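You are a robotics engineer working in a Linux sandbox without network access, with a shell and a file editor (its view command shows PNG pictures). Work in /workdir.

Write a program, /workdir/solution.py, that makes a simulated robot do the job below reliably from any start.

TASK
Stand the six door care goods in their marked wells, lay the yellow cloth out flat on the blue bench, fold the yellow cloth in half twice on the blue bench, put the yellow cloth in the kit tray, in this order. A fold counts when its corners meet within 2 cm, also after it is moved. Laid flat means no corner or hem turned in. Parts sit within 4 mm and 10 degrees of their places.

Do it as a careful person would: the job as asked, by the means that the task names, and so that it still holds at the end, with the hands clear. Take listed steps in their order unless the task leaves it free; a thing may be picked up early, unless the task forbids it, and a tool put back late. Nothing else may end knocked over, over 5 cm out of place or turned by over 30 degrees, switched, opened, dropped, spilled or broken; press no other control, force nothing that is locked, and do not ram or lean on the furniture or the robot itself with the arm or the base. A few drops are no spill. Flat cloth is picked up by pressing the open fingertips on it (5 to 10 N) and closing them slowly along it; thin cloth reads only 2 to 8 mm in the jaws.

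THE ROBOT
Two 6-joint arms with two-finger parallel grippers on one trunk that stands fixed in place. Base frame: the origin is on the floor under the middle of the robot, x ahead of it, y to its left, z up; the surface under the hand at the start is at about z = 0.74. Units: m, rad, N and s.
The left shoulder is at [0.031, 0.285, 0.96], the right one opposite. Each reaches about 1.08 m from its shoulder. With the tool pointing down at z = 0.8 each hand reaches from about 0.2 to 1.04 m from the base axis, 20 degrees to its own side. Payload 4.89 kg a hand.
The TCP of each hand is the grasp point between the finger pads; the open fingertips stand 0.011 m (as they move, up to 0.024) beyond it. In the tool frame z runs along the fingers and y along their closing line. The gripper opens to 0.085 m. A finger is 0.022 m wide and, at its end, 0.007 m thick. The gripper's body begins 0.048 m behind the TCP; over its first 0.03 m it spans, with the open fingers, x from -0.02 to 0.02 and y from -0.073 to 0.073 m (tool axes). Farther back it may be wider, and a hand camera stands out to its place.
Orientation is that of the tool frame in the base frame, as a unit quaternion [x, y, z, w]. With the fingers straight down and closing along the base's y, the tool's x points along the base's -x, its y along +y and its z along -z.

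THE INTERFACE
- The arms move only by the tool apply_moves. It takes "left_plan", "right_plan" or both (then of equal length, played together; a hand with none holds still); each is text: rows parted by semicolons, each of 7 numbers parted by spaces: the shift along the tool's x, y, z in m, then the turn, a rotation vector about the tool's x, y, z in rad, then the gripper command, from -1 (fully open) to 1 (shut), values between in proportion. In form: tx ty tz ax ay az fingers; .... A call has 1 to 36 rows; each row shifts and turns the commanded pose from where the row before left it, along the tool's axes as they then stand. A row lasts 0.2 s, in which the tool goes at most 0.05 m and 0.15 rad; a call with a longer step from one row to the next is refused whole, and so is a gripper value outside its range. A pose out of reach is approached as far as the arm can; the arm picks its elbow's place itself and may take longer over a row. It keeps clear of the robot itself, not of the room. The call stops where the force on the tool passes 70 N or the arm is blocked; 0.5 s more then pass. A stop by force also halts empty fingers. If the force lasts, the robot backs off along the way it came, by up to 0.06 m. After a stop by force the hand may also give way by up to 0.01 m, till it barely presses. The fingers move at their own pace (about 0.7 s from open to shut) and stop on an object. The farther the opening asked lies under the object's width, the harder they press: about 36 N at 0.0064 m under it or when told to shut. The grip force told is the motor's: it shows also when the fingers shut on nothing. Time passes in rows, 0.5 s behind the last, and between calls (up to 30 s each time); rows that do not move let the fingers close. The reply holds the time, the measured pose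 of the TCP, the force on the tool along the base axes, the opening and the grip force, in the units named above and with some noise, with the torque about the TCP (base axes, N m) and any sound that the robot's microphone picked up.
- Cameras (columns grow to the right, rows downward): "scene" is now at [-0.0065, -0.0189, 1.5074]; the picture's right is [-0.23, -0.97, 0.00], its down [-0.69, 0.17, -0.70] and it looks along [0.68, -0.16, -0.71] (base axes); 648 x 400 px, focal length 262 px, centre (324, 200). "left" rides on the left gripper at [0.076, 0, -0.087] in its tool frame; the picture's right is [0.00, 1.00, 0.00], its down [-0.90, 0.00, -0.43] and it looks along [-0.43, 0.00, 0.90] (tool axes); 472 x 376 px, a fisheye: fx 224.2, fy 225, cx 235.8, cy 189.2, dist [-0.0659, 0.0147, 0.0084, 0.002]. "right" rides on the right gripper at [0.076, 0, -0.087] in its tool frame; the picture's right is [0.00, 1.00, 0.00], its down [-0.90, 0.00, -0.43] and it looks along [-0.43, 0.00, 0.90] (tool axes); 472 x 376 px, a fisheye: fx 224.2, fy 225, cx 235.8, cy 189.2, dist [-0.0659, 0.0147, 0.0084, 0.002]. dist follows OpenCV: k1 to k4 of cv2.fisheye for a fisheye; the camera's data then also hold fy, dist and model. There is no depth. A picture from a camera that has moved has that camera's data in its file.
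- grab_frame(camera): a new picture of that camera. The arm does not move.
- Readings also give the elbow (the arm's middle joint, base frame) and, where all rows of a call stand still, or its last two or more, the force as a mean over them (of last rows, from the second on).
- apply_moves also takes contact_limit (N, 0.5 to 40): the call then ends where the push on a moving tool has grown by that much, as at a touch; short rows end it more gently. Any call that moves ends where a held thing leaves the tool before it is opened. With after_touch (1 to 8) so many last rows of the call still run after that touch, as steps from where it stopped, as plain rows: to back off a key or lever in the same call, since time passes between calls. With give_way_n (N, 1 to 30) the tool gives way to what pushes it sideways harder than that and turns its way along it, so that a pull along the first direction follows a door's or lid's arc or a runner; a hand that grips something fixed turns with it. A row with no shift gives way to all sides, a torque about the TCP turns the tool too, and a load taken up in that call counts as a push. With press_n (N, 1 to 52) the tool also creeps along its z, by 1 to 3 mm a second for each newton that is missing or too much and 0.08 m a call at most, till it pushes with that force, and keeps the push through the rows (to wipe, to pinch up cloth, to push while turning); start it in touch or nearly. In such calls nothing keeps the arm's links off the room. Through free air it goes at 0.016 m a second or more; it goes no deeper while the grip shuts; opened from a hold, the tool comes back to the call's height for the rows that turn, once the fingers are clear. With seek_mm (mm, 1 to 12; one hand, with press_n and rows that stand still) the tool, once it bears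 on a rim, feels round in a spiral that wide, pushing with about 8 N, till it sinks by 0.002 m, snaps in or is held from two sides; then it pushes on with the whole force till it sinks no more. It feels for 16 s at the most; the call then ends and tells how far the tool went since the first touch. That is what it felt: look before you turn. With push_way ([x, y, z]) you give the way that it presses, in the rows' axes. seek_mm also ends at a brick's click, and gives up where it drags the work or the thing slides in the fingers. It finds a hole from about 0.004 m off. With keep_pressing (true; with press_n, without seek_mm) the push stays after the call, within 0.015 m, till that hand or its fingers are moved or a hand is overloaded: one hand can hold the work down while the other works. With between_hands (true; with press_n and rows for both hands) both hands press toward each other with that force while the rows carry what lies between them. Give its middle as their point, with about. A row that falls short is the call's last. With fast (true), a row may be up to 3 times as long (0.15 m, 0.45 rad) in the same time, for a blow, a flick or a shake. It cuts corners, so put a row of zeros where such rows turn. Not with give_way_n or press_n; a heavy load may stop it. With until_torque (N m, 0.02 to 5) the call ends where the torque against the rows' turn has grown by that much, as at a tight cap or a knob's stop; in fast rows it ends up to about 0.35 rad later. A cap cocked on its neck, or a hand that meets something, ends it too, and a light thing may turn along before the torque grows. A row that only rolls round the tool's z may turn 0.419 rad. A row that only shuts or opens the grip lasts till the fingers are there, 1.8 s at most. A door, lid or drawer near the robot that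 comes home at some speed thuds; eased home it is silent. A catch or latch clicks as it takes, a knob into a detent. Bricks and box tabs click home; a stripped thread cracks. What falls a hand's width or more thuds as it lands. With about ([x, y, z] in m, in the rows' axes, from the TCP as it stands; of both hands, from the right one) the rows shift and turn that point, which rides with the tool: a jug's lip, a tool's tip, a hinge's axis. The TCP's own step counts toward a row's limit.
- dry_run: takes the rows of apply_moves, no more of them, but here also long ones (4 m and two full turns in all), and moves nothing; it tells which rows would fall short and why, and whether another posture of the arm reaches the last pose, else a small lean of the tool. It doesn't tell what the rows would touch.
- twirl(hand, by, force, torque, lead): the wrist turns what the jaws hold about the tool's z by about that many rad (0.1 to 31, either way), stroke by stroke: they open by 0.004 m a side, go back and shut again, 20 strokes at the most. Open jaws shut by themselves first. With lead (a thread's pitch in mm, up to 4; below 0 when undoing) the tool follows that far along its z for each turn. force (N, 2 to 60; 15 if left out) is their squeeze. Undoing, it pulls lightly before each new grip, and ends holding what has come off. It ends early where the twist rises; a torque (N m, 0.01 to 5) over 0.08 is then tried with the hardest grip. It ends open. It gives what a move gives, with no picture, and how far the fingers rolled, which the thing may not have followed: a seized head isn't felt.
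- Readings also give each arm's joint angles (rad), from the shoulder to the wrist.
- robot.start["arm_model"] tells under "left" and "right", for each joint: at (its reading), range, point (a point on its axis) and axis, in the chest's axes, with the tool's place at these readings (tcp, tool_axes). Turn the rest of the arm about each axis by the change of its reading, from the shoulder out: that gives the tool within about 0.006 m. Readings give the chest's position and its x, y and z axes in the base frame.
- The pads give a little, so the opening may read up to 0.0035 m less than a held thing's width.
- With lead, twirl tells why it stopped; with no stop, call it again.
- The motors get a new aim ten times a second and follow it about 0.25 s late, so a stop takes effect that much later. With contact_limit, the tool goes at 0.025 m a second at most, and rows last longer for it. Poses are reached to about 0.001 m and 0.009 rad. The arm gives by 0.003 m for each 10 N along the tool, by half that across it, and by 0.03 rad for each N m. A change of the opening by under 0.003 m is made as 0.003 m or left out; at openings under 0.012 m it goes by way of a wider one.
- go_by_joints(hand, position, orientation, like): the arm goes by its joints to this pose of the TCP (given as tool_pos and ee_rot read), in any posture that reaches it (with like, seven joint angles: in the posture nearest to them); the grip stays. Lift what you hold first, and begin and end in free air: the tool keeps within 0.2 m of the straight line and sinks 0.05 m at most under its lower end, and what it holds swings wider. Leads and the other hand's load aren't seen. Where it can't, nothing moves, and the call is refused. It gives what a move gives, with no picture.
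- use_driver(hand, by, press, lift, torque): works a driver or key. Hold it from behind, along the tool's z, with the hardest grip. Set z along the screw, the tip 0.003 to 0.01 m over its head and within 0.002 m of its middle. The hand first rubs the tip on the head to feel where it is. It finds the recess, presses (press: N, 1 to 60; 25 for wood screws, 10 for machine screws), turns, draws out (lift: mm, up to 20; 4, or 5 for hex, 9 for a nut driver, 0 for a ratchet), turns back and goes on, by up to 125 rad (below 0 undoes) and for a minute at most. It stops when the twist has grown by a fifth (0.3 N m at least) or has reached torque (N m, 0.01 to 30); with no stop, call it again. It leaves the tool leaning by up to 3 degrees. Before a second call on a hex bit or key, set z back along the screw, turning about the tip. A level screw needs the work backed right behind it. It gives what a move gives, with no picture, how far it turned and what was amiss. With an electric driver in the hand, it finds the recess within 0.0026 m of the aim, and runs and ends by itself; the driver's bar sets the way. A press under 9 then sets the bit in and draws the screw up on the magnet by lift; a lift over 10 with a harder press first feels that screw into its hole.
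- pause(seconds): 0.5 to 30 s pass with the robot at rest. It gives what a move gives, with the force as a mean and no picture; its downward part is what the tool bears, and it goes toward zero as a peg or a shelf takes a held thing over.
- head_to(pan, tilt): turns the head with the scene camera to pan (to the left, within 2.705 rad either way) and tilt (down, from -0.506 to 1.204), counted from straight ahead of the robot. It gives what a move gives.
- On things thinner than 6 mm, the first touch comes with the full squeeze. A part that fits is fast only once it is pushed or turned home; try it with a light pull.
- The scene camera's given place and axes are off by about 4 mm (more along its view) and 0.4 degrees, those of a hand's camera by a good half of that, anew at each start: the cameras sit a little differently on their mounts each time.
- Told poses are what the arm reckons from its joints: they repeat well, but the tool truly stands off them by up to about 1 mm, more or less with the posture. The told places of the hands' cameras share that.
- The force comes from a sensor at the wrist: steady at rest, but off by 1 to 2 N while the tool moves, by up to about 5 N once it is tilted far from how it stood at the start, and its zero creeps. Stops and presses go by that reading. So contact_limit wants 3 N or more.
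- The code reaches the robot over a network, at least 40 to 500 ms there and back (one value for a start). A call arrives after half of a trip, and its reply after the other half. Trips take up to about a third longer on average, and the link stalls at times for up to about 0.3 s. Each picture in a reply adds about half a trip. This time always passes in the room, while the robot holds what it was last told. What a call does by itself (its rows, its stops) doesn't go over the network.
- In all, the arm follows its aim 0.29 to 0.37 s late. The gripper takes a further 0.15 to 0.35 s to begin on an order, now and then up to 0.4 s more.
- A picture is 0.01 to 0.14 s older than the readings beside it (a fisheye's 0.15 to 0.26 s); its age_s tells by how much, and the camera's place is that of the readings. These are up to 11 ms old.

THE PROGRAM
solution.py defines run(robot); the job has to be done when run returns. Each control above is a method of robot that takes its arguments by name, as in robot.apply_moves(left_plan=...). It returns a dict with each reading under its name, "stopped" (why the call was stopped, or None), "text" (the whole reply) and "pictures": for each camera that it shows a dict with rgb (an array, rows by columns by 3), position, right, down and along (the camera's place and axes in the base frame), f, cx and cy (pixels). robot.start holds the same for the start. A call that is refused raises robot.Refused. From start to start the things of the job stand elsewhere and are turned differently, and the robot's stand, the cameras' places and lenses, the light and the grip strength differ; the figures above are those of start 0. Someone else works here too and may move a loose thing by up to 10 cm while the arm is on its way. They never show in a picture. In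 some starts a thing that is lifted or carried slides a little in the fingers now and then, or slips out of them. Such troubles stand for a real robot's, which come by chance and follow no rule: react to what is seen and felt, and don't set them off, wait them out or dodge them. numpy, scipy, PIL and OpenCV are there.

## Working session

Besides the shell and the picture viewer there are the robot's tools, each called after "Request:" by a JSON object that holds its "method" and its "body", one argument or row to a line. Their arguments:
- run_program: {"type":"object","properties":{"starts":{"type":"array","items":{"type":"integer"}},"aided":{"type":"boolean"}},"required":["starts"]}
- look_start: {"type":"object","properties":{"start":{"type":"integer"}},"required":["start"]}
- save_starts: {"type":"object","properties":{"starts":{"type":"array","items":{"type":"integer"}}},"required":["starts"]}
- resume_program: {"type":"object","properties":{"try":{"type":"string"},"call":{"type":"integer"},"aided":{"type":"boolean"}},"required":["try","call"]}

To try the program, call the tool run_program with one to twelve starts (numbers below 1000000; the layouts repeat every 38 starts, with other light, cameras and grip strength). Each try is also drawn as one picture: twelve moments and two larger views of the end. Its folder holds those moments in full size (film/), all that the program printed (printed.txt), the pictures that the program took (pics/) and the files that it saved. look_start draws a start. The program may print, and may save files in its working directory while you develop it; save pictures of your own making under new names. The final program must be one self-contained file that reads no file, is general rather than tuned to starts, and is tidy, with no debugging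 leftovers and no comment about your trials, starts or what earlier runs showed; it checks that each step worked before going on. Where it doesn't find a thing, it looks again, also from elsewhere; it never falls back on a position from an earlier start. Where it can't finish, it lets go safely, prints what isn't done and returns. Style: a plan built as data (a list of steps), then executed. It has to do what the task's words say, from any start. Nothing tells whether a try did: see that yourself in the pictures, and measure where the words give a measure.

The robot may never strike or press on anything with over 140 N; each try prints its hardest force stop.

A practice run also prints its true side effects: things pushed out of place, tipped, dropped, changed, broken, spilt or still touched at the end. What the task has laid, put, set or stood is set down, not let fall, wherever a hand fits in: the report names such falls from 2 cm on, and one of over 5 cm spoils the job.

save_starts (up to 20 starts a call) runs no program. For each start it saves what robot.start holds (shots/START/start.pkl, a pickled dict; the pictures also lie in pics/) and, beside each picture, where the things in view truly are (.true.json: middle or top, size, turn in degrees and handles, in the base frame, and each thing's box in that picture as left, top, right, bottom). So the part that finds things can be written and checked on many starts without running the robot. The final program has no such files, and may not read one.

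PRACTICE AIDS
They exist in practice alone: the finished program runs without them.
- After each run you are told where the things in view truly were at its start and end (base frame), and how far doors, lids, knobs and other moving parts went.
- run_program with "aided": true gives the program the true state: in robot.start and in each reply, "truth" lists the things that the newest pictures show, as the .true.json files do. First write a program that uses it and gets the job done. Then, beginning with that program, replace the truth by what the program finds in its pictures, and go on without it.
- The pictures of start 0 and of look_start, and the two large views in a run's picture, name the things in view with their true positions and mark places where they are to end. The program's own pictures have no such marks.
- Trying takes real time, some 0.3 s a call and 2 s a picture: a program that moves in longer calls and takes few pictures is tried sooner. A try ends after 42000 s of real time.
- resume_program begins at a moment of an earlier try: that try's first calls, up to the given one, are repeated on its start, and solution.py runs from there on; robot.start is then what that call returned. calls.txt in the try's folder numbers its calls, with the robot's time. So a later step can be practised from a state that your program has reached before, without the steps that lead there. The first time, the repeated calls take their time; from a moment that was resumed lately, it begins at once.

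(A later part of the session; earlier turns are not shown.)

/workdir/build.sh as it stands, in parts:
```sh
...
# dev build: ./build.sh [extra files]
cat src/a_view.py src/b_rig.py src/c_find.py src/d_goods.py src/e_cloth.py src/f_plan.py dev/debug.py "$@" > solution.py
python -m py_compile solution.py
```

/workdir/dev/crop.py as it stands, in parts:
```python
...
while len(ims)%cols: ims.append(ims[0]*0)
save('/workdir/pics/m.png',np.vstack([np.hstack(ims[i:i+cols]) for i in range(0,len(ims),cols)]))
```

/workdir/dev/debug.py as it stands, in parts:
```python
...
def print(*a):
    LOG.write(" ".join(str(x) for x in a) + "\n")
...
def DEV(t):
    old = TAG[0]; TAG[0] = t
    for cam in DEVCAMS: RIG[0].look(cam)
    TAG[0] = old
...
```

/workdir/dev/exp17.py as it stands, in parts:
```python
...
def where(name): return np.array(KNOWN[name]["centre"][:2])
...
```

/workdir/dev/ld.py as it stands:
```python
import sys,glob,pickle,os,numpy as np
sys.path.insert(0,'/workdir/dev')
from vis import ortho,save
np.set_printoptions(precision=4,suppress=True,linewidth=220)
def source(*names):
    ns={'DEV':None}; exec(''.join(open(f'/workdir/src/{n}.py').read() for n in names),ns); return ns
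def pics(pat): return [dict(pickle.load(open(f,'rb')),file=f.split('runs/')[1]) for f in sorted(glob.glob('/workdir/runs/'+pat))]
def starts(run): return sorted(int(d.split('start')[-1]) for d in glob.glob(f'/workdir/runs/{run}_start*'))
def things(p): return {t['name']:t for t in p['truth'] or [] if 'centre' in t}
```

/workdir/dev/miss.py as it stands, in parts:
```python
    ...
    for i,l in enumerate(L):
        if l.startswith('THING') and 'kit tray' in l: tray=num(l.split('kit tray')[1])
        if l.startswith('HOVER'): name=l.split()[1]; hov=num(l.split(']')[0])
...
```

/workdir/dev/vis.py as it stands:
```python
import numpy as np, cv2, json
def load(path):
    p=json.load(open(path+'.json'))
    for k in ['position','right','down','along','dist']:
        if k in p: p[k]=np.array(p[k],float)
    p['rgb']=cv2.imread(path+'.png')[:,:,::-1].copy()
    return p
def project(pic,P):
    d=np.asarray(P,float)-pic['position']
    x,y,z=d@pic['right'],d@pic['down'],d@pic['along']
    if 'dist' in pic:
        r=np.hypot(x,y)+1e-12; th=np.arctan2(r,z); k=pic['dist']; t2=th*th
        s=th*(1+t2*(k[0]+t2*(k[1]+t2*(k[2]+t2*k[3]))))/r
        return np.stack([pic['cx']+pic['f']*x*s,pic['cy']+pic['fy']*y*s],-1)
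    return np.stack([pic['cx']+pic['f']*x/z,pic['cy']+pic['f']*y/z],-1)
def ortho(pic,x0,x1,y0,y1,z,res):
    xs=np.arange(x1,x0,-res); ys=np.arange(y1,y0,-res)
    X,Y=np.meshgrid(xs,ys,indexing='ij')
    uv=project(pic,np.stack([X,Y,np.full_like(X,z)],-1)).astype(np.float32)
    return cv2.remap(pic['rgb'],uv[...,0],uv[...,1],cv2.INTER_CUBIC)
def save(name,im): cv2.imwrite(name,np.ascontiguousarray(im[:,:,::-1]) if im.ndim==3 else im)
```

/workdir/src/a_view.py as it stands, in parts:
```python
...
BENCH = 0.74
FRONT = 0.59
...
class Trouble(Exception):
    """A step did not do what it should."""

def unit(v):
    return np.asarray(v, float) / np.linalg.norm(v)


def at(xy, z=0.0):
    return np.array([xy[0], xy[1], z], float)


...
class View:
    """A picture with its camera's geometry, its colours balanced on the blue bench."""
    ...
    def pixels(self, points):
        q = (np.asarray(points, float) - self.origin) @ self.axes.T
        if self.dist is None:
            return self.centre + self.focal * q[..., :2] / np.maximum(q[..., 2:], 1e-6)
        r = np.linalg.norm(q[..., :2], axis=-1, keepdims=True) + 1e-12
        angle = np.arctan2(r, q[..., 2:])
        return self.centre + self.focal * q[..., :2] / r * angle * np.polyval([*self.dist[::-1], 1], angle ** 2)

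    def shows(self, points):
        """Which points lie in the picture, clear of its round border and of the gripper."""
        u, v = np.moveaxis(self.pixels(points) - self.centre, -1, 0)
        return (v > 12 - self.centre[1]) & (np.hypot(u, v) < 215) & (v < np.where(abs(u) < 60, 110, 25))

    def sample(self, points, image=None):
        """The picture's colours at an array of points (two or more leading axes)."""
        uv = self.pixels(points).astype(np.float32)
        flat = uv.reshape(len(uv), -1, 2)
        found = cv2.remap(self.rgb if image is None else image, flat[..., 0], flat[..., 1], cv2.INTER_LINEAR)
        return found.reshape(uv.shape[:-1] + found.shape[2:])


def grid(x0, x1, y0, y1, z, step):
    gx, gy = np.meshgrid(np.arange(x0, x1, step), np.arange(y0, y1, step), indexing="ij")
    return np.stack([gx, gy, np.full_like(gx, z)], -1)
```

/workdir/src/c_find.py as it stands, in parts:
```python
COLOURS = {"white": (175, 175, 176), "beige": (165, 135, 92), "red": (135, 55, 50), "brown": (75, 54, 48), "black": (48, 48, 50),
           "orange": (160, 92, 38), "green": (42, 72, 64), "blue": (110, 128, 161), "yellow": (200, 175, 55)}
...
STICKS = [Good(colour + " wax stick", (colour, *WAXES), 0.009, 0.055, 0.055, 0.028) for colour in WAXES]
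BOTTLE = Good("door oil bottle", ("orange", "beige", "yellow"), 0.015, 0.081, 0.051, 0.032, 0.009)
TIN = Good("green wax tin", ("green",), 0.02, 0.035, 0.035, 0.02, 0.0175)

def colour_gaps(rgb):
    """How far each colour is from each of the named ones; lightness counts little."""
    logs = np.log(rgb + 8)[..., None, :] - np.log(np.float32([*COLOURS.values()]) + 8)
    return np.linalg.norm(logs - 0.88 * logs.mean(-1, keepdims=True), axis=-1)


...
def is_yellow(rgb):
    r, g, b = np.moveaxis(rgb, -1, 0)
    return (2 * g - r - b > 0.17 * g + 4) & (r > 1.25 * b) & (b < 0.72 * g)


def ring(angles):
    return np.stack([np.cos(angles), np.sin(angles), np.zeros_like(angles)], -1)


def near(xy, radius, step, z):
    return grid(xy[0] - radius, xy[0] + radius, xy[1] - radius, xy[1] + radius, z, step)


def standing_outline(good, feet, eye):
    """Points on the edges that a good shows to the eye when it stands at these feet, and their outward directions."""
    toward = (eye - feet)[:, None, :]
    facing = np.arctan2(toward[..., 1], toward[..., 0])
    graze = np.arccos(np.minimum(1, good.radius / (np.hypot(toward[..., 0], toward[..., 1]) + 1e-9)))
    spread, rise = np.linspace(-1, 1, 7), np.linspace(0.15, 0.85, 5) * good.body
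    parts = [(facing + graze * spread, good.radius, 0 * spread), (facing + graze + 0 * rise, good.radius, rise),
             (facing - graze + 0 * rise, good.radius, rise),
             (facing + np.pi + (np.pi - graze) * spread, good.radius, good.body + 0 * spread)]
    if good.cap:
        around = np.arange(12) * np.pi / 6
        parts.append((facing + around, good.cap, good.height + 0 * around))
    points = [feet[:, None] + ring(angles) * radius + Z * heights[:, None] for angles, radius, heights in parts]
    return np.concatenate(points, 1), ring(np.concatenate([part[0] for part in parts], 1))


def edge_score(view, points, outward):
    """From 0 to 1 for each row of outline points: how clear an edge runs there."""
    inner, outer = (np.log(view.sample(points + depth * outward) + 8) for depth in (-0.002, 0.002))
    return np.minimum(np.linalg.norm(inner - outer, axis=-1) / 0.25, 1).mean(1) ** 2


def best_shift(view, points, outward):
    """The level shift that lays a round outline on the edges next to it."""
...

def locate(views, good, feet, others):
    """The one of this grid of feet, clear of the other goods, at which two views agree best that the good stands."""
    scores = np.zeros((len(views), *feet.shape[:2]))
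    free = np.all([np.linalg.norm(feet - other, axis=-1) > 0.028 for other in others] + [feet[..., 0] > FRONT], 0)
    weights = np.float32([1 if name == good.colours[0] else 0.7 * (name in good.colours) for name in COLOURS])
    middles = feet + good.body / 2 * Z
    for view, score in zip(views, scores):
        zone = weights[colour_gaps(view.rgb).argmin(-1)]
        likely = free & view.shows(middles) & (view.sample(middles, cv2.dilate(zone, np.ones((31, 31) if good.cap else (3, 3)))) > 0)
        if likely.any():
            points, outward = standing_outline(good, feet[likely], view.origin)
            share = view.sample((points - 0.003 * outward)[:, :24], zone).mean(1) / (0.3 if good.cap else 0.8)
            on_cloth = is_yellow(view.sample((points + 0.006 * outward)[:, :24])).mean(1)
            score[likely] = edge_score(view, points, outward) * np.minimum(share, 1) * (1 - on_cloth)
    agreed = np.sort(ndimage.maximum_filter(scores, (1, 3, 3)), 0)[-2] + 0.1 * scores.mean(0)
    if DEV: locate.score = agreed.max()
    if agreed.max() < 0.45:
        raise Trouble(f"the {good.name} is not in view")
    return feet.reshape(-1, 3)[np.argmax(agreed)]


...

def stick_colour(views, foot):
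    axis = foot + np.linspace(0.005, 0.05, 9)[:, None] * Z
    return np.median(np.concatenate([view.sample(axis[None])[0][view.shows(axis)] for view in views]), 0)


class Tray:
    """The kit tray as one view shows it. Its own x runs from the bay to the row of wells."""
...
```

```bash
cd /workdir
for s in 1 2 3 4 6 7 8 9 10 18 23 28; do echo "-- $s"; grep -E "^(DROP|TROUBLE|Traceback)|^THING drop" runs/023_start$s/log.txt | sed 's/ wax stick//; s/door oil //; s/green wax //; s/THING drop[a-z]* /   -> /' | tr '\n' ' ' | sed 's/DROP/\n/g' | tr -s ' ' | cut -c1-210; echo; done | head -100
```

```text
-- 1

 white [ 0.6509 -0.357 0.788 ] True -> white [0.646, -0.355, 0.767] yaw 110.0 tilt 0 
 brown [ 0.758 -0.226 0.788] True -> brown [0.759, -0.182, 0.749] yaw 180.0 tilt 90 
 tin [ 0.8656 -0.247 0.788 ] False -> tin [0.867, -0.247, 0.781] yaw 26.0 tilt 0 TROUBLE stopped in row 4 (left hand): the held thing left the tool; the commanded pose is now the measured one TROUBLE stopped in
 beige [ 0.6518 -0.2121 0.788 ] True -> beige [0.686, -0.203, 0.749] yaw -85.0 tilt 90 

-- 2

 brown [ 0.6578 -0.2181 0.788 ] False -> brown [0.624, -0.213, 0.749] yaw -97.0 tilt 90 
 beige [ 0.9044 -0.3 0.788 ] False -> beige [0.883, -0.299, 0.773] yaw 91.0 tilt 90 
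 white [ 0.8674 -0.393 0.788 ] True -> white [0.886, -0.39, 0.773] yaw -91.0 tilt 90 
 bottle [ 0.764 -0.2325 0.788 ] True -> bottle [0.764, -0.284, 0.761] yaw 179.0 tilt 90 
 tin [ 0.6771 -0.363 0.788 ] True -> tin [0.664, -0.362, 0.787] yaw 81.0 tilt 0 
 red [ 0.8657 -0.253 0.788 ] True -> red [0.868, -0.252, 0.791] yaw -141.0 tilt 0 

-- 3

 beige [ 0.8901 -0.301 0.788 ] True -> beige [0.962, -0.317, 0.749] yaw 101.0 tilt 90 
 bottle [ 0.655 -0.2171 0.788 ] True -> bottle [0.663, -0.188, 0.755] yaw -104.0 tilt 90 
 brown [ 0.8627 -0.254 0.788 ] False -> brown [0.863, -0.251, 0.791] yaw 7.0 tilt 0 
 tin [ 0.6804 -0.364 0.788 ] False -> tin [0.687, -0.384, 0.766] yaw 86.0 tilt 89 
 red [ 0.8671 -0.394 0.788 ] False -> red [0.868, -0.391, 0.791] yaw -135.0 tilt 0 
 white [ 0.763 -0.2171 0.788 ] True -> white [0.758, -0.167, 0.749] yaw 10.0 tilt 90 

-- 4

 tin [ 0.764 -0.2041 0.788 ] False -> tin [0.774, -0.189, 0.76] yaw 1.0 tilt 89 
 red [ 0.852 -0.394 0.788] False -> red [0.82, -0.392, 0.755] yaw -90.0 tilt 90 
 brown [ 0.6707 -0.364 0.788 ] False -> brown [0.702, -0.362, 0.755] yaw -90.0 tilt 90 
 beige [ 0.659 -0.2205 0.788 ] True -> beige [0.664, -0.224, 0.797] yaw -9.0 tilt 0 
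 white [ 0.8677 -0.254 0.788 ] False -> white [0.868, -0.252, 0.791] yaw -80.0 tilt 0 
 bottle [ 0.8881 -0.301 0.788 ] True -> bottle [0.895, -0.3, 0.804] yaw 24.0 tilt 0 

-- 6

 red [ 0.6554 -0.2156 0.788 ] True -> red [0.643, -0.199, 0.767] yaw -50.0 tilt 0 
 white [ 0.763 -0.2293 0.788 ] False -> white [0.763, -0.259, 0.755] yaw 180.0 tilt 90 
 bottle [ 0.6713 -0.362 0.788 ] True -> bottle [0.766, -0.38, 0.761] yaw -125.0 tilt 90 
 brown [ 0.85 -0.252 0.788] False -> brown [0.82, -0.248, 0.755] yaw 90.0 tilt 90 TROUBLE stopped in row 10 (left hand): the held thing left the tool; the commanded pose is now the measured one -> beige [0.751,
 tin [ 0.8703 -0.392 0.788 ] True -> bottle [0.759, -0.385, 0.761] yaw -128.0 tilt 90 -> tin [0.822, -0.389, 0.766] yaw -74.0 tilt 89 

-- 7

 red [ 0.8586 -0.25 0.788 ] True -> red [0.847, -0.25, 0.773] yaw -28.0 tilt 0 
 white [ 0.6505 -0.36 0.788 ] False -> white [0.644, -0.36, 0.767] yaw -119.0 tilt 0 
 bottle [ 0.6499 -0.2118 0.788 ] False -> bottle [0.638, -0.144, 0.755] yaw 34.0 tilt 90 
 tin [ 0.8424 -0.39 0.788 ] False -> tin [0.799, -0.388, 0.766] yaw 91.0 tilt 89 
 beige [ 0.759 -0.2157 0.788 ] False -> beige [0.759, -0.18, 0.749] yaw -1.0 tilt 90 
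 brown [ 0.8989 -0.297 0.788 ] False -> brown [0.901, -0.298, 0.773] yaw -81.0 tilt 0 

-- 8

 tin [ 0.764 -0.2372 0.788 ] True -> tin [0.771, -0.28, 0.766] yaw 2.0 tilt 89 
 red [ 0.8679 -0.251 0.788 ] False -> red [0.869, -0.25, 0.791] yaw 97.0 tilt 0 
 brown [ 0.8688 -0.391 0.788 ] True -> brown [0.872, -0.389, 0.791] yaw 8.0 tilt 0 
 beige [ 0.8917 -0.298 0.788 ] False -> beige [0.947, -0.303, 0.763] yaw -99.0 tilt 126 
 bottle [ 0.6757 -0.361 0.788 ] False -> bottle [0.721, -0.36, 0.761] yaw -90.0 tilt 90 
 white [ 0.6678 -0.2275 0.788 ] True -> white [0.693, -0.25, 0.755] yaw 47.0 tilt 90 

-- 9

 brown [ 0.6713 -0.362 0.788 ] True -> brown [0.719, -0.357, 0.755] yaw -85.0 tilt 90 
 white [ 0.8559 -0.252 0.788 ] False -> white [0.823, -0.251, 0.755] yaw -90.0 tilt 90 
 bottle [ 0.6552 -0.2131 0.788 ] False -> bottle [0.625, -0.158, 0.755] yaw 28.0 tilt 90 
 tin [ 0.765 -0.2342 0.788 ] False -> tin [0.765, -0.256, 0.766] yaw 1.0 tilt 89 
 beige [ 0.907 -0.299 0.788] False -> beige [0.882, -0.299, 0.773] yaw -90.0 tilt 90 
 red [ 0.8564 -0.392 0.788 ] False -> red [0.822, -0.391, 0.755] yaw -90.0 tilt 90 

-- 10
TROUBLE the bottle has left the jaws -> bottle [0.645, 0.098, 0.78] yaw -28.0 tilt 0 
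 red [ 0.9019 -0.298 0.788 ] False -> red [0.902, -0.299, 0.773] yaw -27.0 tilt 0 -> bottle [0.597, 0.082, 0.755] yaw -74.0 tilt 90 
 beige [ 0.76 -0.216 0.788] True -> beige [0.76, -0.205, 0.767] yaw -88.0 tilt 0 -> bottle [0.598, 0.081, 0.755] yaw -72.0 tilt 90 
 white [ 0.654 -0.2164 0.788 ] False -> white [0.635, -0.19, 0.749] yaw -143.0 tilt 90 TROUBLE stopped in row 13 (left hand): the held thing left the tool; the commanded pose is now the measured one -> brown [0

-- 18

 bottle [ 0.887 -0.197 0.788] False -> bottle [0.886, -0.192, 0.804] yaw 127.0 tilt 0 
 white [ 0.8676 -0.15 0.788 ] True -> white [0.895, -0.161, 0.773] yaw -114.0 tilt 90 TROUBLE the tin is no longer where it was 
 beige [ 0.766 -0.1261 0.788 ] False -> beige [0.766, -0.124, 0.797] yaw 85.0 tilt 0 
 brown [ 0.673 -0.26 0.788] True -> brown [0.704, -0.258, 0.755] yaw -90.0 tilt 90 
 red [ 0.6681 -0.1246 0.788 ] False -> red [0.668, -0.122, 0.797] yaw 177.0 tilt 0 

-- 23

 beige [ 0.763 -0.1139 0.788 ] False -> beige [0.763, -0.08, 0.749] yaw 180.0 tilt 90 
 bottle [ 0.6515 -0.1112 0.788 ] False -> bottle [0.446, 0.01, 0.015] yaw -103.0 tilt 90 
 tin [ 0.848 -0.152 0.788] True -> tin [0.826, -0.151, 0.766] yaw 91.0 tilt 89 
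 white [ 0.8901 -0.199 0.788 ] False -> white [0.95, -0.197, 0.762] yaw -103.0 tilt 122 TROUBLE stopped in row 11 (right hand): the held thing left the tool; the commanded pose is now the measured one -> red [0
 brown [ 0.6521 -0.262 0.788 ] True -> brown [0.622, -0.26, 0.749] yaw -90.0 tilt 90 

-- 28

 beige [ 0.8536 -0.342 0.788 ] True -> beige [0.885, -0.338, 0.773] yaw 91.0 tilt 90 
 tin [ 0.766 -0.1617 0.788 ] False -> tin [0.776, -0.107, 0.76] yaw 0.0 tilt 89 
 red [ 0.6587 -0.312 0.788 ] False -> red [0.624, -0.311, 0.749] yaw 90.0 tilt 90 
 white [ 0.8696 -0.202 0.788 ] False -> white [0.87, -0.2, 0.791] yaw 116.0 tilt 0 
 bottle [ 0.6737 -0.1829 0.788 ] False -> bottle [0.674, -0.181, 0.81] yaw 81.0 tilt 0 
 brown [ 0.9075 -0.249 0.788 ] True -> brown [0.9, -0.248, 0.773] yaw 153.0 tilt 0 
```

```bash
cd /workdir && grep -nE "^(HOVER|TROUBLE|THING (t|drop))|left the tool|carry" runs/023_start1/log.txt | sed -n '22,48p' | cut -c1-235; echo; grep -nE "^(HOVER|TROUBLE|THING (t|drop))|left the tool|carry" runs/023_start10/log.txt | tail -16 | cut -c1-235
```

```text
141:  carry [0.6446 0.1028 0.788 ]
143:  carry [ 0.8656 -0.247   0.848 ]
145:  carry [ 0.8656 -0.247   0.788 ]
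152:THING dropgreen green wax tin [0.867, -0.247, 0.781] yaw 26.0 tilt 0
162:HOVER red wax stick [0.765  0.3334 0.74  ] 1.0 [0.764, 0.333, 0.767]
166:  carry [0.765  0.3334 0.788 ]
167:  t=253.5 l [0.766  0.3338 0.8401] e0.5 w=0.0135 g=0.0 F=[0.2, 0.5, -0.1]  {'stopped': 'stopped in row 4 (left hand): the held thing left the tool; the commanded pose is now the measured one'} (4s)
168:TROUBLE stopped in row 4 (left hand): the held thing left the tool; the commanded pose is now the measured one
183:HOVER door oil bottle [0.6667 0.4029 0.74  ] 0.8602083 [0.666, 0.403, 0.78]
187:  carry [0.6667 0.4029 0.788 ]
189:  carry [0.645 0.103 0.788]
190:  t=288.2 l [0.6467 0.121  0.8443] e18.1 w=0.0257 g=0.0 F=[0.1, 0.4, 0.0]  {'stopped': 'stopped in row 14 (left hand): the held thing left the tool; the commanded pose is now the measured one'} (8s)
191:TROUBLE stopped in row 14 (left hand): the held thing left the tool; the commanded pose is now the measured one
197:THING dropdoor door oil bottle [0.651, 0.161, 0.755] yaw 180.0 tilt 90
207:HOVER beige wax stick [0.8032 0.3636 0.74  ] 1.0 [0.803, 0.364, 0.767]
211:  carry [0.8032 0.3636 0.788 ]
213:  carry [0.645 0.103 0.788]
215:  carry [0.645 0.103 0.728]
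221:THING t beige wax stick [0.645, 0.104, 0.767] yaw -48.0 tilt 0
223:HOVER beige wax stick [0.6439 0.1032 0.74  ] 1.0 [0.645, 0.104, 0.767]
227:  carry [0.6439 0.1032 0.788 ]
229:  carry [ 0.6254 -0.1821  0.848 ]
231:  carry [ 0.6254 -0.1821  0.788 ]
239:THING dropbeige beige wax stick [0.686, -0.203, 0.749] yaw -85.0 tilt 90

198:THING dropwhite white wax stick [0.635, -0.19, 0.749] yaw -143.0 tilt 90
208:HOVER brown wax stick [0.7623 0.3519 0.74  ] 1.0 [0.762, 0.352, 0.767]
212:  carry [0.7623 0.3519 0.788 ]
214:  carry [0.645 0.099 0.788]
215:  t=300.9 l [0.655  0.1202 0.84  ] e23.6 w=0.0136 g=0.0 F=[0.0, 0.2, -0.2]  {'stopped': 'stopped in row 13 (left hand): the held thing left the tool; the commanded pose is now the measured one'} (6s)
216:TROUBLE stopped in row 13 (left hand): the held thing left the tool; the commanded pose is now the measured one
222:THING dropbrown brown wax stick [0.68, 0.172, 0.767] yaw 169.0 tilt 0
232:HOVER green wax tin [0.7315 0.4105 0.74  ] 0.924395 [0.731, 0.41, 0.757]
236:  carry [0.7315 0.4105 0.788 ]
238:  carry [0.645 0.099 0.788]
240:  carry [0.645 0.099 0.728]
246:THING t brown wax stick [0.841, 0.151, 0.749] yaw -175.0 tilt 90
247:THING t door oil bottle [0.597, 0.079, 0.755] yaw -70.0 tilt 90
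248:THING t green wax tin [0.668, 0.096, 0.76] yaw 99.0 tilt 89
250:HOVER green wax tin None 0.4476655 [0.668, 0.096, 0.76]
251:TROUBLE the green wax tin is no longer where it was
```

```bash
cd /workdir && cat > /tmp/t20.py <<'EOF'
import sys; sys.path.insert(0,'/workdir/dev')
from ld import *
import cv2
ns=source('a_view','b_rig','c_find'); globals().update(ns)
def cases():
    for s in starts('023'):
        P=[p for p in pics(f'023_start{s}/d*_right.pkl') if '_ref_' in p['file'] or '_drop' in p['file']]
        for k in range(3,len(P),3):
            word=P[k]['file'].split('_drop')[1].split('_')[0]
            good=[g for g in (*STICKS,BOTTLE,TIN) if g.name.startswith(word)][0]
            T={}
            for p in P[k:k+3]: T.update(things(p))
            yield s,good,P[k-3:k],P[k:k+3],T
if __name__=='__main__':
    rows=[]
    for s,good,old,new,T in cases():
        if not good.name.startswith('beige') or good.name not in T or s not in (2,9,28,4,18): continue
        row=[]
        for a,b in zip(old,new):
            A,B=View(a,a['mount']),View(b,b['mount']); u,v=B.pixels(T[good.name]['centre']).astype(int)
            la,lb=(np.log(cv2.GaussianBlur(x.rgb,(0,0),0.8)+8) for x in (A,B))
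            cut=lambda im:cv2.resize(cv2.getRectSubPix(np.float32(im),(70,70),(float(u),float(v))),None,fx=2.6,fy=2.6,interpolation=cv2.INTER_CUBIC)
            row+=[cut(B.rgb*1.1),cut(128+(lb-la)*400)]
        rows.append(np.hstack(row))
    save('/workdir/pics/m.png',np.clip(np.vstack(rows),0,255).astype(np.uint8))
EOF
python /tmp/t20.py
```

```text
(no output)
```

View /workdir/pics/m.png

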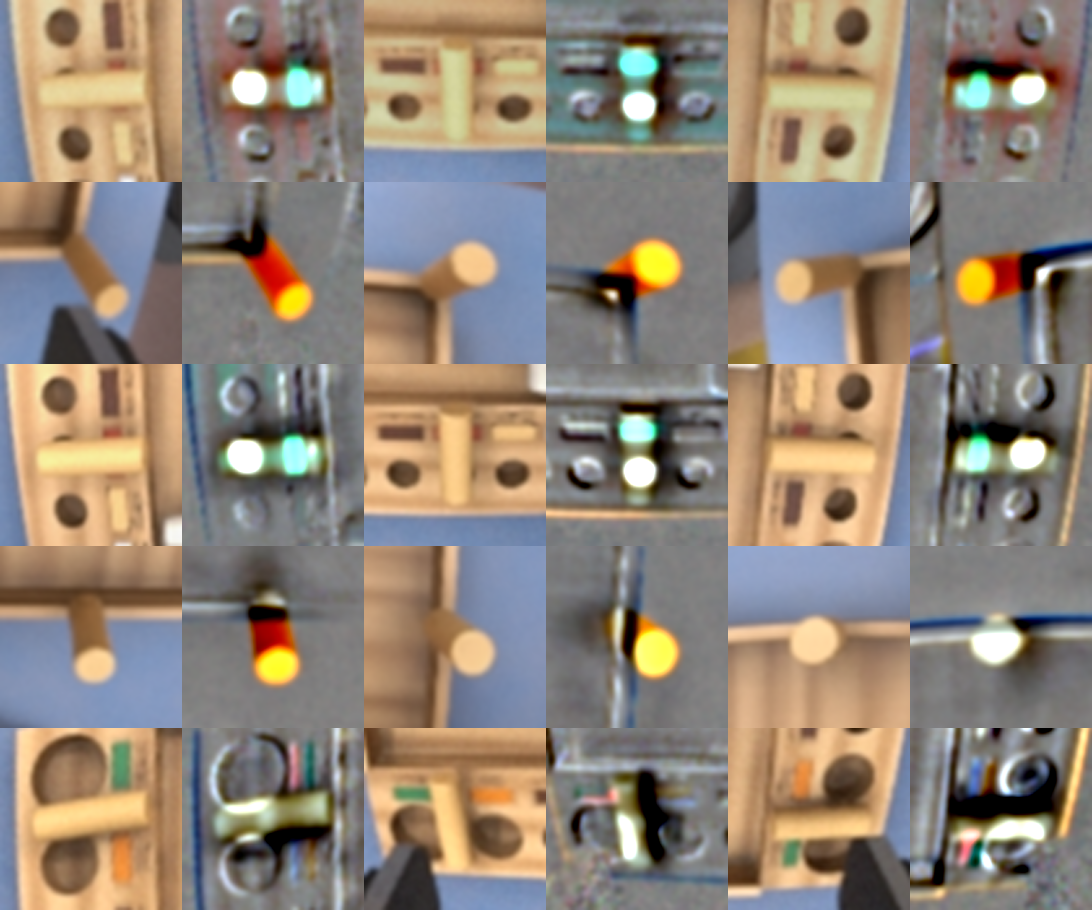

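```bash
cd /workdir && cat > /tmp/t21.py <<'EOF'
import sys; sys.path.insert(0,'/tmp')
from t20 import *
rows=[]
for s,good,old,new,T in cases():
    if good.name not in T or not good.cap or not T[good.name]['tilt'] or s not in (2,3,6,7,8): continue
    row=[]
    for b in new:
        B=View(b,b['mount']); u,v=B.pixels(T[good.name]['centre']).astype(int)
        row+=[cv2.resize(cv2.getRectSubPix(np.float32(B.rgb*1.1),(80,80),(float(u),float(v))),None,fx=2,fy=2,interpolation=cv2.INTER_CUBIC)]
    rows.append(np.hstack(row))
rows+=[rows[0]*0]*(len(rows)%2)
save('/workdir/pics/m.png',np.clip(np.vstack([np.hstack(rows[i:i+2]) for i in range(0,len(rows),2)]),0,255).astype(np.uint8))
EOF
python /tmp/t21.py
```

```text
(no output)
```

View /workdir/pics/m.png

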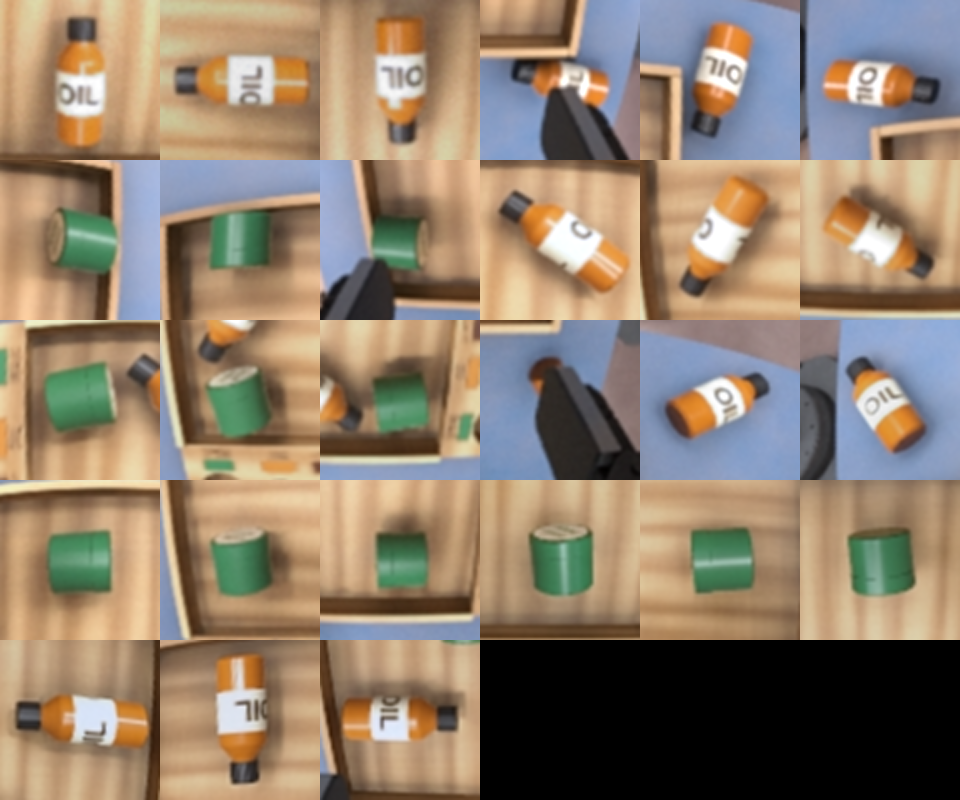

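```bash
cd /workdir && cp -r src /tmp/src_022 && python - <<'EOF'
import re
s=open('src/c_find.py').read()
a=s.index('def standing_outline'); b=s.index('def edge_score')
s=s[:a]+'''def outline(good, feet, axes, eye):
    """Points on the edges that a good shows to the eye, for each of its feet and axes, and their outward directions."""
    feet, axes = feet[:, None], np.broadcast_to(axes, feet.shape)[:, None]
    above = dot(eye - feet, axes)
    aside = eye - feet - above * axes + 1e-9
    graze = np.arccos(np.minimum(1, good.radius / np.sqrt(dot(aside, aside))))
    spread, rise = np.linspace(-1, 1, 7)[:, None], np.linspace(0.15, 0.85, 5)[:, None] * good.body
    front, back = graze * spread, np.pi + (np.pi - graze) * spread
    parts = [(np.where(above > 0, front, back), good.radius, 0.0), (graze + 0 * rise, good.radius, rise),
             (-graze + 0 * rise, good.radius, rise), (np.where(above > good.body, back, front), good.radius, good.body)]
    if good.cap:
        parts.append((0 * graze + np.arange(12)[:, None] * np.pi / 6, good.cap, good.height))
    angles, radii, heights = np.concatenate([np.broadcast_arrays(*part) for part in parts], 2)
    radial = np.cos(angles) * unit(aside) + np.sin(angles) * np.cross(axes, unit(aside))
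    points = feet + radii * radial + heights * axes
    along, out = dot(eye - points, axes), dot(eye - points, radial)
    return points, unit((abs(along) + 0.001) * radial - np.sign(along) * out * axes)


'''+s[b:]
a=s.index('def locate'); b=s.index('def stick_colour')
s=s[:a]+'''def colour_zone(view, good):
    """From 0 to 1 for each pixel: how well its colour suits the good."""
    weights = np.float32([1 if name == good.colours[0] else 0.7 * (name in good.colours) for name in COLOURS])
    return weights[colour_gaps(view.rgb).argmin(-1)]


def likeness(view, zone, good, feet, axes):
    """From 0 to 1 for each pose: how well the good's edges and its zone of the picture fit it."""
    points, outward = outline(good, feet, axes, view.origin)
    share = view.sample((points - 0.003 * outward)[:, :24], zone).mean(1) / (0.3 if good.cap else 0.8)
    on_cloth = is_yellow(view.sample((points + 0.006 * outward)[:, :24])).mean(1)
    return edge_score(view, points, outward) * np.minimum(share, 1) * (1 - on_cloth)


def is_clear(points, others):
    return np.all([np.linalg.norm((points - other)[..., :2], axis=-1) > 0.028 for other in others] + [points[..., 0] > FRONT], 0)


def locate(views, good, feet, others):
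    """The one of this grid of feet, clear of the other goods, at which two views agree best that the good stands."""
    scores, middles = np.zeros((len(views), *feet.shape[:2])), feet + good.body / 2 * Z
    for view, score in zip(views, scores):
        zone = colour_zone(view, good)
        wider = cv2.dilate(zone, np.ones((31, 31) if good.cap else (3, 3)))
        likely = is_clear(feet, others) & view.shows(middles) & (view.sample(middles, wider) > 0)
        if likely.any():
            score[likely] = likeness(view, zone, good, feet[likely], Z)
    agreed = np.sort(ndimage.maximum_filter(scores, (1, 3, 3)), 0)[-2] + 0.1 * scores.mean(0)
    if DEV: locate.score = agreed.max()
    if agreed.max() < 0.45:
        raise Trouble(f"the {good.name} is not in view")
    return feet.reshape(-1, 3)[np.argmax(agreed)]


def pinpoint(view, good, guess):
    """The exact foot of the good that stands near this place, or None."""
    feet = near(guess, 0.009, 0.001, guess[2]).reshape(-1, 3)
    foot = feet[np.argmax(edge_score(view, *outline(good, feet, Z, view.origin)))]
    for _ in range(4):
        (points,), (outward,) = outline(good, foot[None], Z, view.origin)
        first = 24 * (good.cap > 0.8 * good.radius)
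        foot = foot + best_shift(view, points[first:], unit(outward[first:] * [1, 1, 0]))
    score = edge_score(view, *outline(good, foot[None], Z, view.origin))[0]
    if DEV: pinpoint.score = score
    return foot if score > 0.45 and view.shows(foot + good.body / 2 * Z) else None


'''+s[b:]
open('src/c_find.py','w').write(s)
s=open('src/a_view.py').read()
s=s.replace('''def unit(v):
    return np.asarray(v, float) / np.linalg.norm(v)
''','''def unit(v):
    return np.asarray(v, float) / np.linalg.norm(v, axis=-1, keepdims=True)


def dot(a, b):
    return np.sum(a * b, -1, keepdims=True)
''')
open('src/a_view.py','w').write(s)
EOF
cat /tmp/t10*.py | head -30; ls /tmp/t*.py
```

```text
import sys,time; sys.path.insert(0,'/workdir/dev')
from ld import *
from multiprocessing import Pool
ns=source('a_view','c_find'); ns['DEV']=1; globals().update(ns)
def one(s):
    T={}; t0=time.time()
    for p in pics(f'021_start{s}/d001*')+pics(f'021_start{s}/d*_cal*left*'): T.update(things(p))
    P=pics(f'021_start{s}/d*_cal[0-5]_left*'); V=[View(p) for p in P]
    feet=grid(.6,.89,-.05,.62,BENCH,.0025); found=[]; out=f"{s}"
    for g in [TIN,BOTTLE]+STICKS+STICKS[:1]:
        try: found.append(locate(V,g,feet,found))
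        except Trouble: found.append(np.zeros(3))
        d={n:np.linalg.norm(found[-1][:2]-t['centre'][:2]) for n,t in T.items()}; n=min(d,key=d.get)
        out+=f" {locate.score:.2f}"+(n[:3] if d[n]<.008 else f"!{found[-1][:2].round(2)}{n[:3]}{d[n]*1000:.0f}")
    miss=[(g.name[:3],T[g.name]['centre'][:2],sum(v.shows(np.array(T[g.name]['centre'])) for v in V)) for g in [TIN,BOTTLE]+STICKS if min(np.linalg.norm(f[:2]-T[g.name]['centre'][:2]) for f in found[:6])>.008]
    return out+f" {miss}"
if __name__=='__main__':
    print(*Pool(2).map(one,starts('021')),sep='\n')
/tmp/t1.py
/tmp/t10.py
/tmp/t11.py
/tmp/t12.py
/tmp/t13.py
/tmp/t2.py
/tmp/t20.py
/tmp/t21.py
/tmp/t3.py
/tmp/t4.py
/tmp/t5.py
/tmp/t6.py
/tmp/t7.py
/tmp/t8.py
/tmp/t9.py
```

```bash
cd /workdir && cat > /tmp/t22.py <<'EOF'
import sys,copy,time; sys.path.insert(0,'/tmp')
from t20 import *
from multiprocessing import Pool
MODE=sys.argv[1] if len(sys.argv)>1 else 'a'
def changed(before, after):
    old, new = (np.log(cv2.GaussianBlur(view.rgb, (0, 0), 0.8) + 8) for view in (before, after))
    gap = np.maximum(new - cv2.dilate(old, None), 0) + np.maximum(cv2.erode(old, None) - new, 0)
    return np.float32(np.linalg.norm(gap, axis=-1) > 0.1)
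def search(views, zones, good, places, levels, ratios):
    rng = np.random.default_rng(0)
    tilts = np.radians([0, 0, 35, 55, 72, 90, 90, 90, 108, 125])
    seen = sum(view.shows(places) * view.sample(places, cv2.dilate(zone, np.ones((9, 9)))) for view, zone in zip(views, zones))
    places = places[seen > 1.2]
    if not len(places): return 0,np.zeros(3),Z,0
    def draw(n): return np.column_stack([rng.choice(places, n)[:, :2], rng.uniform(0, 2 * np.pi, n), rng.choice(tilts, n), rng.choice(levels, n)])
    poses = draw(20000)
    for spread in (1, 0.7, 0.5, 0.35, 0.25, 0.15, 0):
        x, y, turn, tilt, level = poses.T
        axes = ring(turn) * np.sin(tilt)[:, None] + Z * np.cos(tilt)[:, None]
        middles = np.column_stack([x, y, level + good.radius * np.sin(tilt) + good.body / 2 * abs(np.cos(tilt))])
        feet = middles - good.body / 2 * axes
        S=[]
        for view, zone, ratio in zip(views, zones, ratios):
            l=likeness(view, zone, good, feet, axes)
            if 'r' in MODE: l=np.sqrt(l*edge_score(ratio,*outline(good,feet,axes,view.origin)))
            S.append(l*view.shows(middles))
        S=np.sort(S,0); scores = (S[-1]+S[-2]+0.5*S[-3])/2.5 * (1-0.08*(abs(np.sin(2*tilt))>.01))
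        order = np.argsort(-scores)
        best = poses[order[:150]]
        poses = np.repeat(best, 20, 0) + rng.normal(size=(3000, 5)) * spread * [0.003, 0.003, 0.2, 0, 0]
        poses[:, 3:] = np.where(rng.random((3000, 2)) < 0.15, draw(3000)[:, 3:], poses[:, 3:]); poses[::20] = best
    k = order[0]
    return scores[k], feet[k], axes[k], len(places)
def one(c):
    s,good,old,new,T=c; t0=time.time()
    t=T.get(good.name); tray=np.array(T['kit tray']['centre'])
    A=[View(p,p['mount']) for p in old]; B=[View(p,p['mount']) for p in new]
    zones=[colour_zone(b,good)*cv2.dilate(changed(a,b),np.ones((7,7))) for a,b in zip(A,B)]
    R=[]
    for a,b in zip(A,B): r=copy.copy(b); r.rgb=100*(b.rgb+8)/(a.rgb+8); R.append(r)
    sc,f,ax,n=search(B,zones,good,grid(.59,1.0,tray[1]-.17,tray[1]+.24,.765,.003),[BENCH,Tray.FLOOR,Tray.BLOCK,Tray.RIM],R)
    e=(f+ax*good.height/2-t['centre'])*1000 if t else np.zeros(3); tl=np.degrees(np.arccos(ax[2]))
    there=t and t['centre'][1]<tray[1]+.24 and t['centre'][2]>.7
    dt=min(abs(tl-t['tilt']),abs(180-tl-t['tilt'])) if t else 0
    bad=np.linalg.norm(e)>5 or dt>10
    return (there,bad,sc,f"{s} {good.name[:5]} sc {sc:.2f} e {e.round(0)} tilt {tl:.0f}/{t and t['tilt']} n{n} {time.time()-t0:.0f}s")
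if __name__=='__main__':
    out=Pool(2).map(one,list(cases()),1)
    print('good',sum(o[0] and not o[1] for o in out),'of',sum(bool(o[0]) for o in out),'lowest',sorted(round(o[2],2) for o in out if o[0] and not o[1])[:12])
    for o in out:
        if not o[0] or o[1] or 'beige' in o[3]: print('ABSENT' if not o[0] else 'BAD' if o[1] else 'ok',o[3])
EOF
export OMP_NUM_THREADS=1; time python /tmp/t22.py a
```

```text
Traceback (most recent call last):
  File "/tmp/t22.py", line 48, in <module>
    out=Pool(2).map(one,list(cases()),1)
_pickle.PicklingError: Can't pickle <class 'Good'>: attribute lookup Good on builtins failed

real	0m1.648s
user	0m1.206s
sys	0m0.334s
```

```bash
cd /workdir && sed -i 's/^def one(c):/CASES=list(cases())\ndef one(c):\n    c=CASES[c]/; s/map(one,list(cases()),1)/map(one,range(len(CASES)),1)/' /tmp/t22.py && export OMP_NUM_THREADS=1; time python /tmp/t22.py a;  time python /tmp/t22.py r
```

```text
good 42 of 64 lowest [np.float64(0.73), np.float64(0.74), np.float64(0.74), np.float64(0.75), np.float64(0.76), np.float64(0.79), np.float64(0.8), np.float64(0.88), np.float64(0.89), np.float64(0.89), np.float64(0.9), np.float64(0.92)]
BAD 1 green sc 0.54 e [3. 4. 7.] tilt 35/0 n93 3s
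ABSENT 1 red w sc 0.82 e [-120. -689.    0.] tilt 0/0 n7995 3s
ABSENT 1 door  sc 0.69 e [ 210. -453.   49.] tilt 35/90 n6503 4s
ok 1 beige sc 0.98 e [-2.  1.  0.] tilt 90/90 n1750 3s
BAD 2 beige sc 0.63 e [-15.  -0.  24.] tilt 0/90 n873 3s
BAD 2 white sc 0.70 e [-20.   2.  16.] tilt 0/90 n1634 3s
BAD 2 door  sc 0.91 e [-1. 29.  0.] tilt 90/90 n2146 4s
BAD 2 green sc 0.27 e [217. -43.   9.] tilt 35/0 n62 4s
BAD 3 beige sc 0.84 e [-61. -36.   6.] tilt 90/90 n8664 2s
BAD 3 door  sc 0.79 e [ 15. -21.  27.] tilt 35/90 n391 4s
BAD 3 green sc 0.86 e [-2. -2. -6.] tilt 90/89 n239 3s
BAD 4 red w sc 1.00 e [ 1. -2. -6.] tilt 90/90 n1165 3s
BAD 4 brown sc 0.99 e [ 0. -2. -6.] tilt 90/90 n993 3s
ok 4 beige sc 1.00 e [-0. -0.  0.] tilt 0/0 n713 3s
BAD 4 white sc 0.90 e [-3. -2.  6.] tilt 0/0 n1114 3s
BAD 6 door  sc 0.95 e [-1. -3. -6.] tilt 90/90 n3420 3s
BAD 6 brown sc 0.98 e [ 0. -1. -6.] tilt 90/90 n1483 2s
ABSENT 6 beige sc 0.71 e [-108. -406.    0.] tilt 0/0 n8060 3s
BAD 7 green sc 0.95 e [ 0. -1. -6.] tilt 90/89 n246 3s
ok 7 beige sc 0.97 e [0. 2. 0.] tilt 90/90 n1629 2s
BAD 8 green sc 0.95 e [ 1.  1. -6.] tilt 90/89 n256 3s
BAD 8 brown sc 0.80 e [  5.  -4. -18.] tilt 0/0 n648 2s
ok 8 beige sc 0.92 e [-1.  2.  0.] tilt 55/126 n1231 2s
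BAD 8 door  sc 0.98 e [-1. -1. -6.] tilt 90/90 n1821 3s
ok 9 beige sc 0.73 e [-1.  2. -2.] tilt 90/90 n2368 2s
BAD 9 red w sc 1.00 e [ 2. -2. -6.] tilt 90/90 n1579 2s
ABSENT 10 door  sc 0.70 e [ 223. -355.  -19.] tilt 90/0 n6875 3s
ok 10 beige sc 0.95 e [-0.  2.  0.] tilt 0/0 n794 2s
ABSENT 10 brown sc 0.76 e [  81. -377.    0.] tilt 0/0 n7821 2s
ABSENT 10 green sc 0.27 e [ 214. -497.   36.] tilt 35/89 n67 3s
ABSENT 18 green sc 0.00 e [-631. -114. -740.] tilt 0/0 n0 0s
ok 18 beige sc 0.98 e [ 0. -1.  0.] tilt 0/0 n1044 2s
BAD 18 brown sc 1.00 e [-1. -2. -6.] tilt 90/90 n948 3s
ok 23 beige sc 1.00 e [-1.  1.  0.] tilt 90/90 n1172 3s
ABSENT 23 door  sc 0.44 e [ 394. -175.  789.] tilt 35/90 n494 4s
BAD 23 green sc 1.00 e [ 1.  1. -6.] tilt 90/89 n241 4s
BAD 28 beige sc 0.83 e [-5. 25. 17.] tilt 35/90 n2087 3s
BAD 28 door  sc 0.96 e [-1.  1. -8.] tilt 0/0 n2793 3s
good 44 of 64 lowest [np.float64(0.68), np.float64(0.72), np.float64(0.74), np.float64(0.74), np.float64(0.76), np.float64(0.77), np.float64(0.8), np.float64(0.84), np.float64(0.86), np.float64(0.86), np.float64(0.88), np.float64(0.91)]
BAD 1 green sc 0.58 e [2. 4. 7.] tilt 35/0 n93 5s
ABSENT 1 red w sc 0.87 e [-120. -689.    0.] tilt 0/0 n7995 3s
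ABSENT 1 door  sc 0.64 e [ 229. -428.   22.] tilt 90/90 n6503 5s
ok 1 beige sc 0.95 e [-1.  1.  0.] tilt 90/90 n1750 3s
BAD 2 beige sc 0.65 e [  0.  -0. -10.] tilt 55/90 n873 4s
BAD 2 white sc 0.68 e [ -6.  -6. -10.] tilt 55/90 n1634 4s
BAD 2 door  sc 0.93 e [-0. -0. -6.] tilt 90/90 n2146 7s
BAD 2 green sc 0.24 e [220. -43.   1.] tilt 35/0 n62 5s
BAD 3 beige sc 0.85 e [-4.  1.  8.] tilt 108/90 n8664 4s
BAD 3 green sc 0.86 e [-2. -2. -6.] tilt 90/89 n239 7s
BAD 4 red w sc 1.00 e [ 1. -2. -6.] tilt 90/90 n1165 4s
BAD 4 brown sc 0.98 e [ 0. -2. -6.] tilt 90/90 n993 3s
ok 4 beige sc 1.00 e [-0. -0.  0.] tilt 0/0 n713 3s
BAD 6 door  sc 0.94 e [-1. -3. -6.] tilt 90/90 n3420 5s
ABSENT 6 beige sc 0.75 e [-108. -406.    0.] tilt 0/0 n8060 3s
BAD 7 green sc 0.94 e [ 1. -1. -6.] tilt 90/89 n246 6s
ok 7 beige sc 0.98 e [-0.  1.  0.] tilt 90/90 n1629 4s
BAD 7 brown sc 0.68 e [ 4. -0. -6.] tilt 0/0 n1151 4s
BAD 8 brown sc 0.81 e [  5.  -3. -24.] tilt 0/0 n648 3s
ok 8 beige sc 0.91 e [-0.  1.  0.] tilt 55/126 n1231 4s
BAD 8 door  sc 0.98 e [-1. -1. -6.] tilt 90/90 n1821 5s
BAD 8 white sc 0.99 e [-4.  0. -6.] tilt 90/90 n3277 5s
BAD 9 green sc 0.88 e [-0.  2. -6.] tilt 90/89 n235 4s
ok 9 beige sc 0.72 e [-1.  1. -2.] tilt 90/90 n2368 3s
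BAD 9 red w sc 1.00 e [ 2. -1. -6.] tilt 90/90 n1579 3s
ABSENT 10 door  sc 0.62 e [ 240. -439.  -19.] tilt 90/0 n6875 4s
ok 10 beige sc 0.95 e [-1.  2.  0.] tilt 0/0 n794 3s
ABSENT 10 brown sc 0.81 e [  81. -377.    0.] tilt 0/0 n7821 3s
ABSENT 10 green sc 0.35 e [ 201. -485.    0.] tilt 90/89 n67 4s
ABSENT 18 green sc 0.00 e [-631. -114. -740.] tilt 0/0 n0 0s
ok 18 beige sc 0.93 e [1. 1. 0.] tilt 0/0 n1044 3s
BAD 18 brown sc 0.99 e [-0. -3. -6.] tilt 90/90 n948 3s
ok 23 beige sc 1.00 e [-1.  1.  0.] tilt 90/90 n1172 3s
ABSENT 23 door  sc 0.37 e [ 404. -212.  797.] tilt 35/90 n494 5s
BAD 23 green sc 0.99 e [ 1.  1. -6.] tilt 90/89 n241 4s
BAD 28 beige sc 0.76 e [-21.   1.  17.] tilt 35/90 n2087 3s
real	1m41.422s
user	3m8.432s
sys	0m8.759s

real	2m25.784s
user	4m33.752s
sys	0m12.490s
```

```bash
cd /workdir && cat > /tmp/t23.py <<'EOF'
import sys; sys.path.insert(0,'/tmp'); sys.argv=sys.argv[:1]
from t22 import *
rows=[]
for s,good,old,new,T in CASES:
    if (s,good.name[:3]) not in [(1,'red'),(1,'gre'),(2,'gre'),(3,'bei'),(2,'whi'),(8,'bro')]: continue
    A=[View(p,p['mount']) for p in old]; B=[View(p,p['mount']) for p in new]
    row=[]
    for a,b in list(zip(A,B))[:2]:
        c=changed(a,b); z=colour_zone(b,good)
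        row+=[b.rgb[:260,60:400],(np.stack([c*255,z*255,c*255],-1))[:260,60:400]]
    rows.append(np.hstack(row))
save('/workdir/pics/m.png',cv2.resize(np.clip(np.vstack(rows),0,255).astype(np.uint8),None,fx=.85,fy=.85,interpolation=cv2.INTER_AREA))
EOF
python /tmp/t23.py
```

```text
(no output)
```

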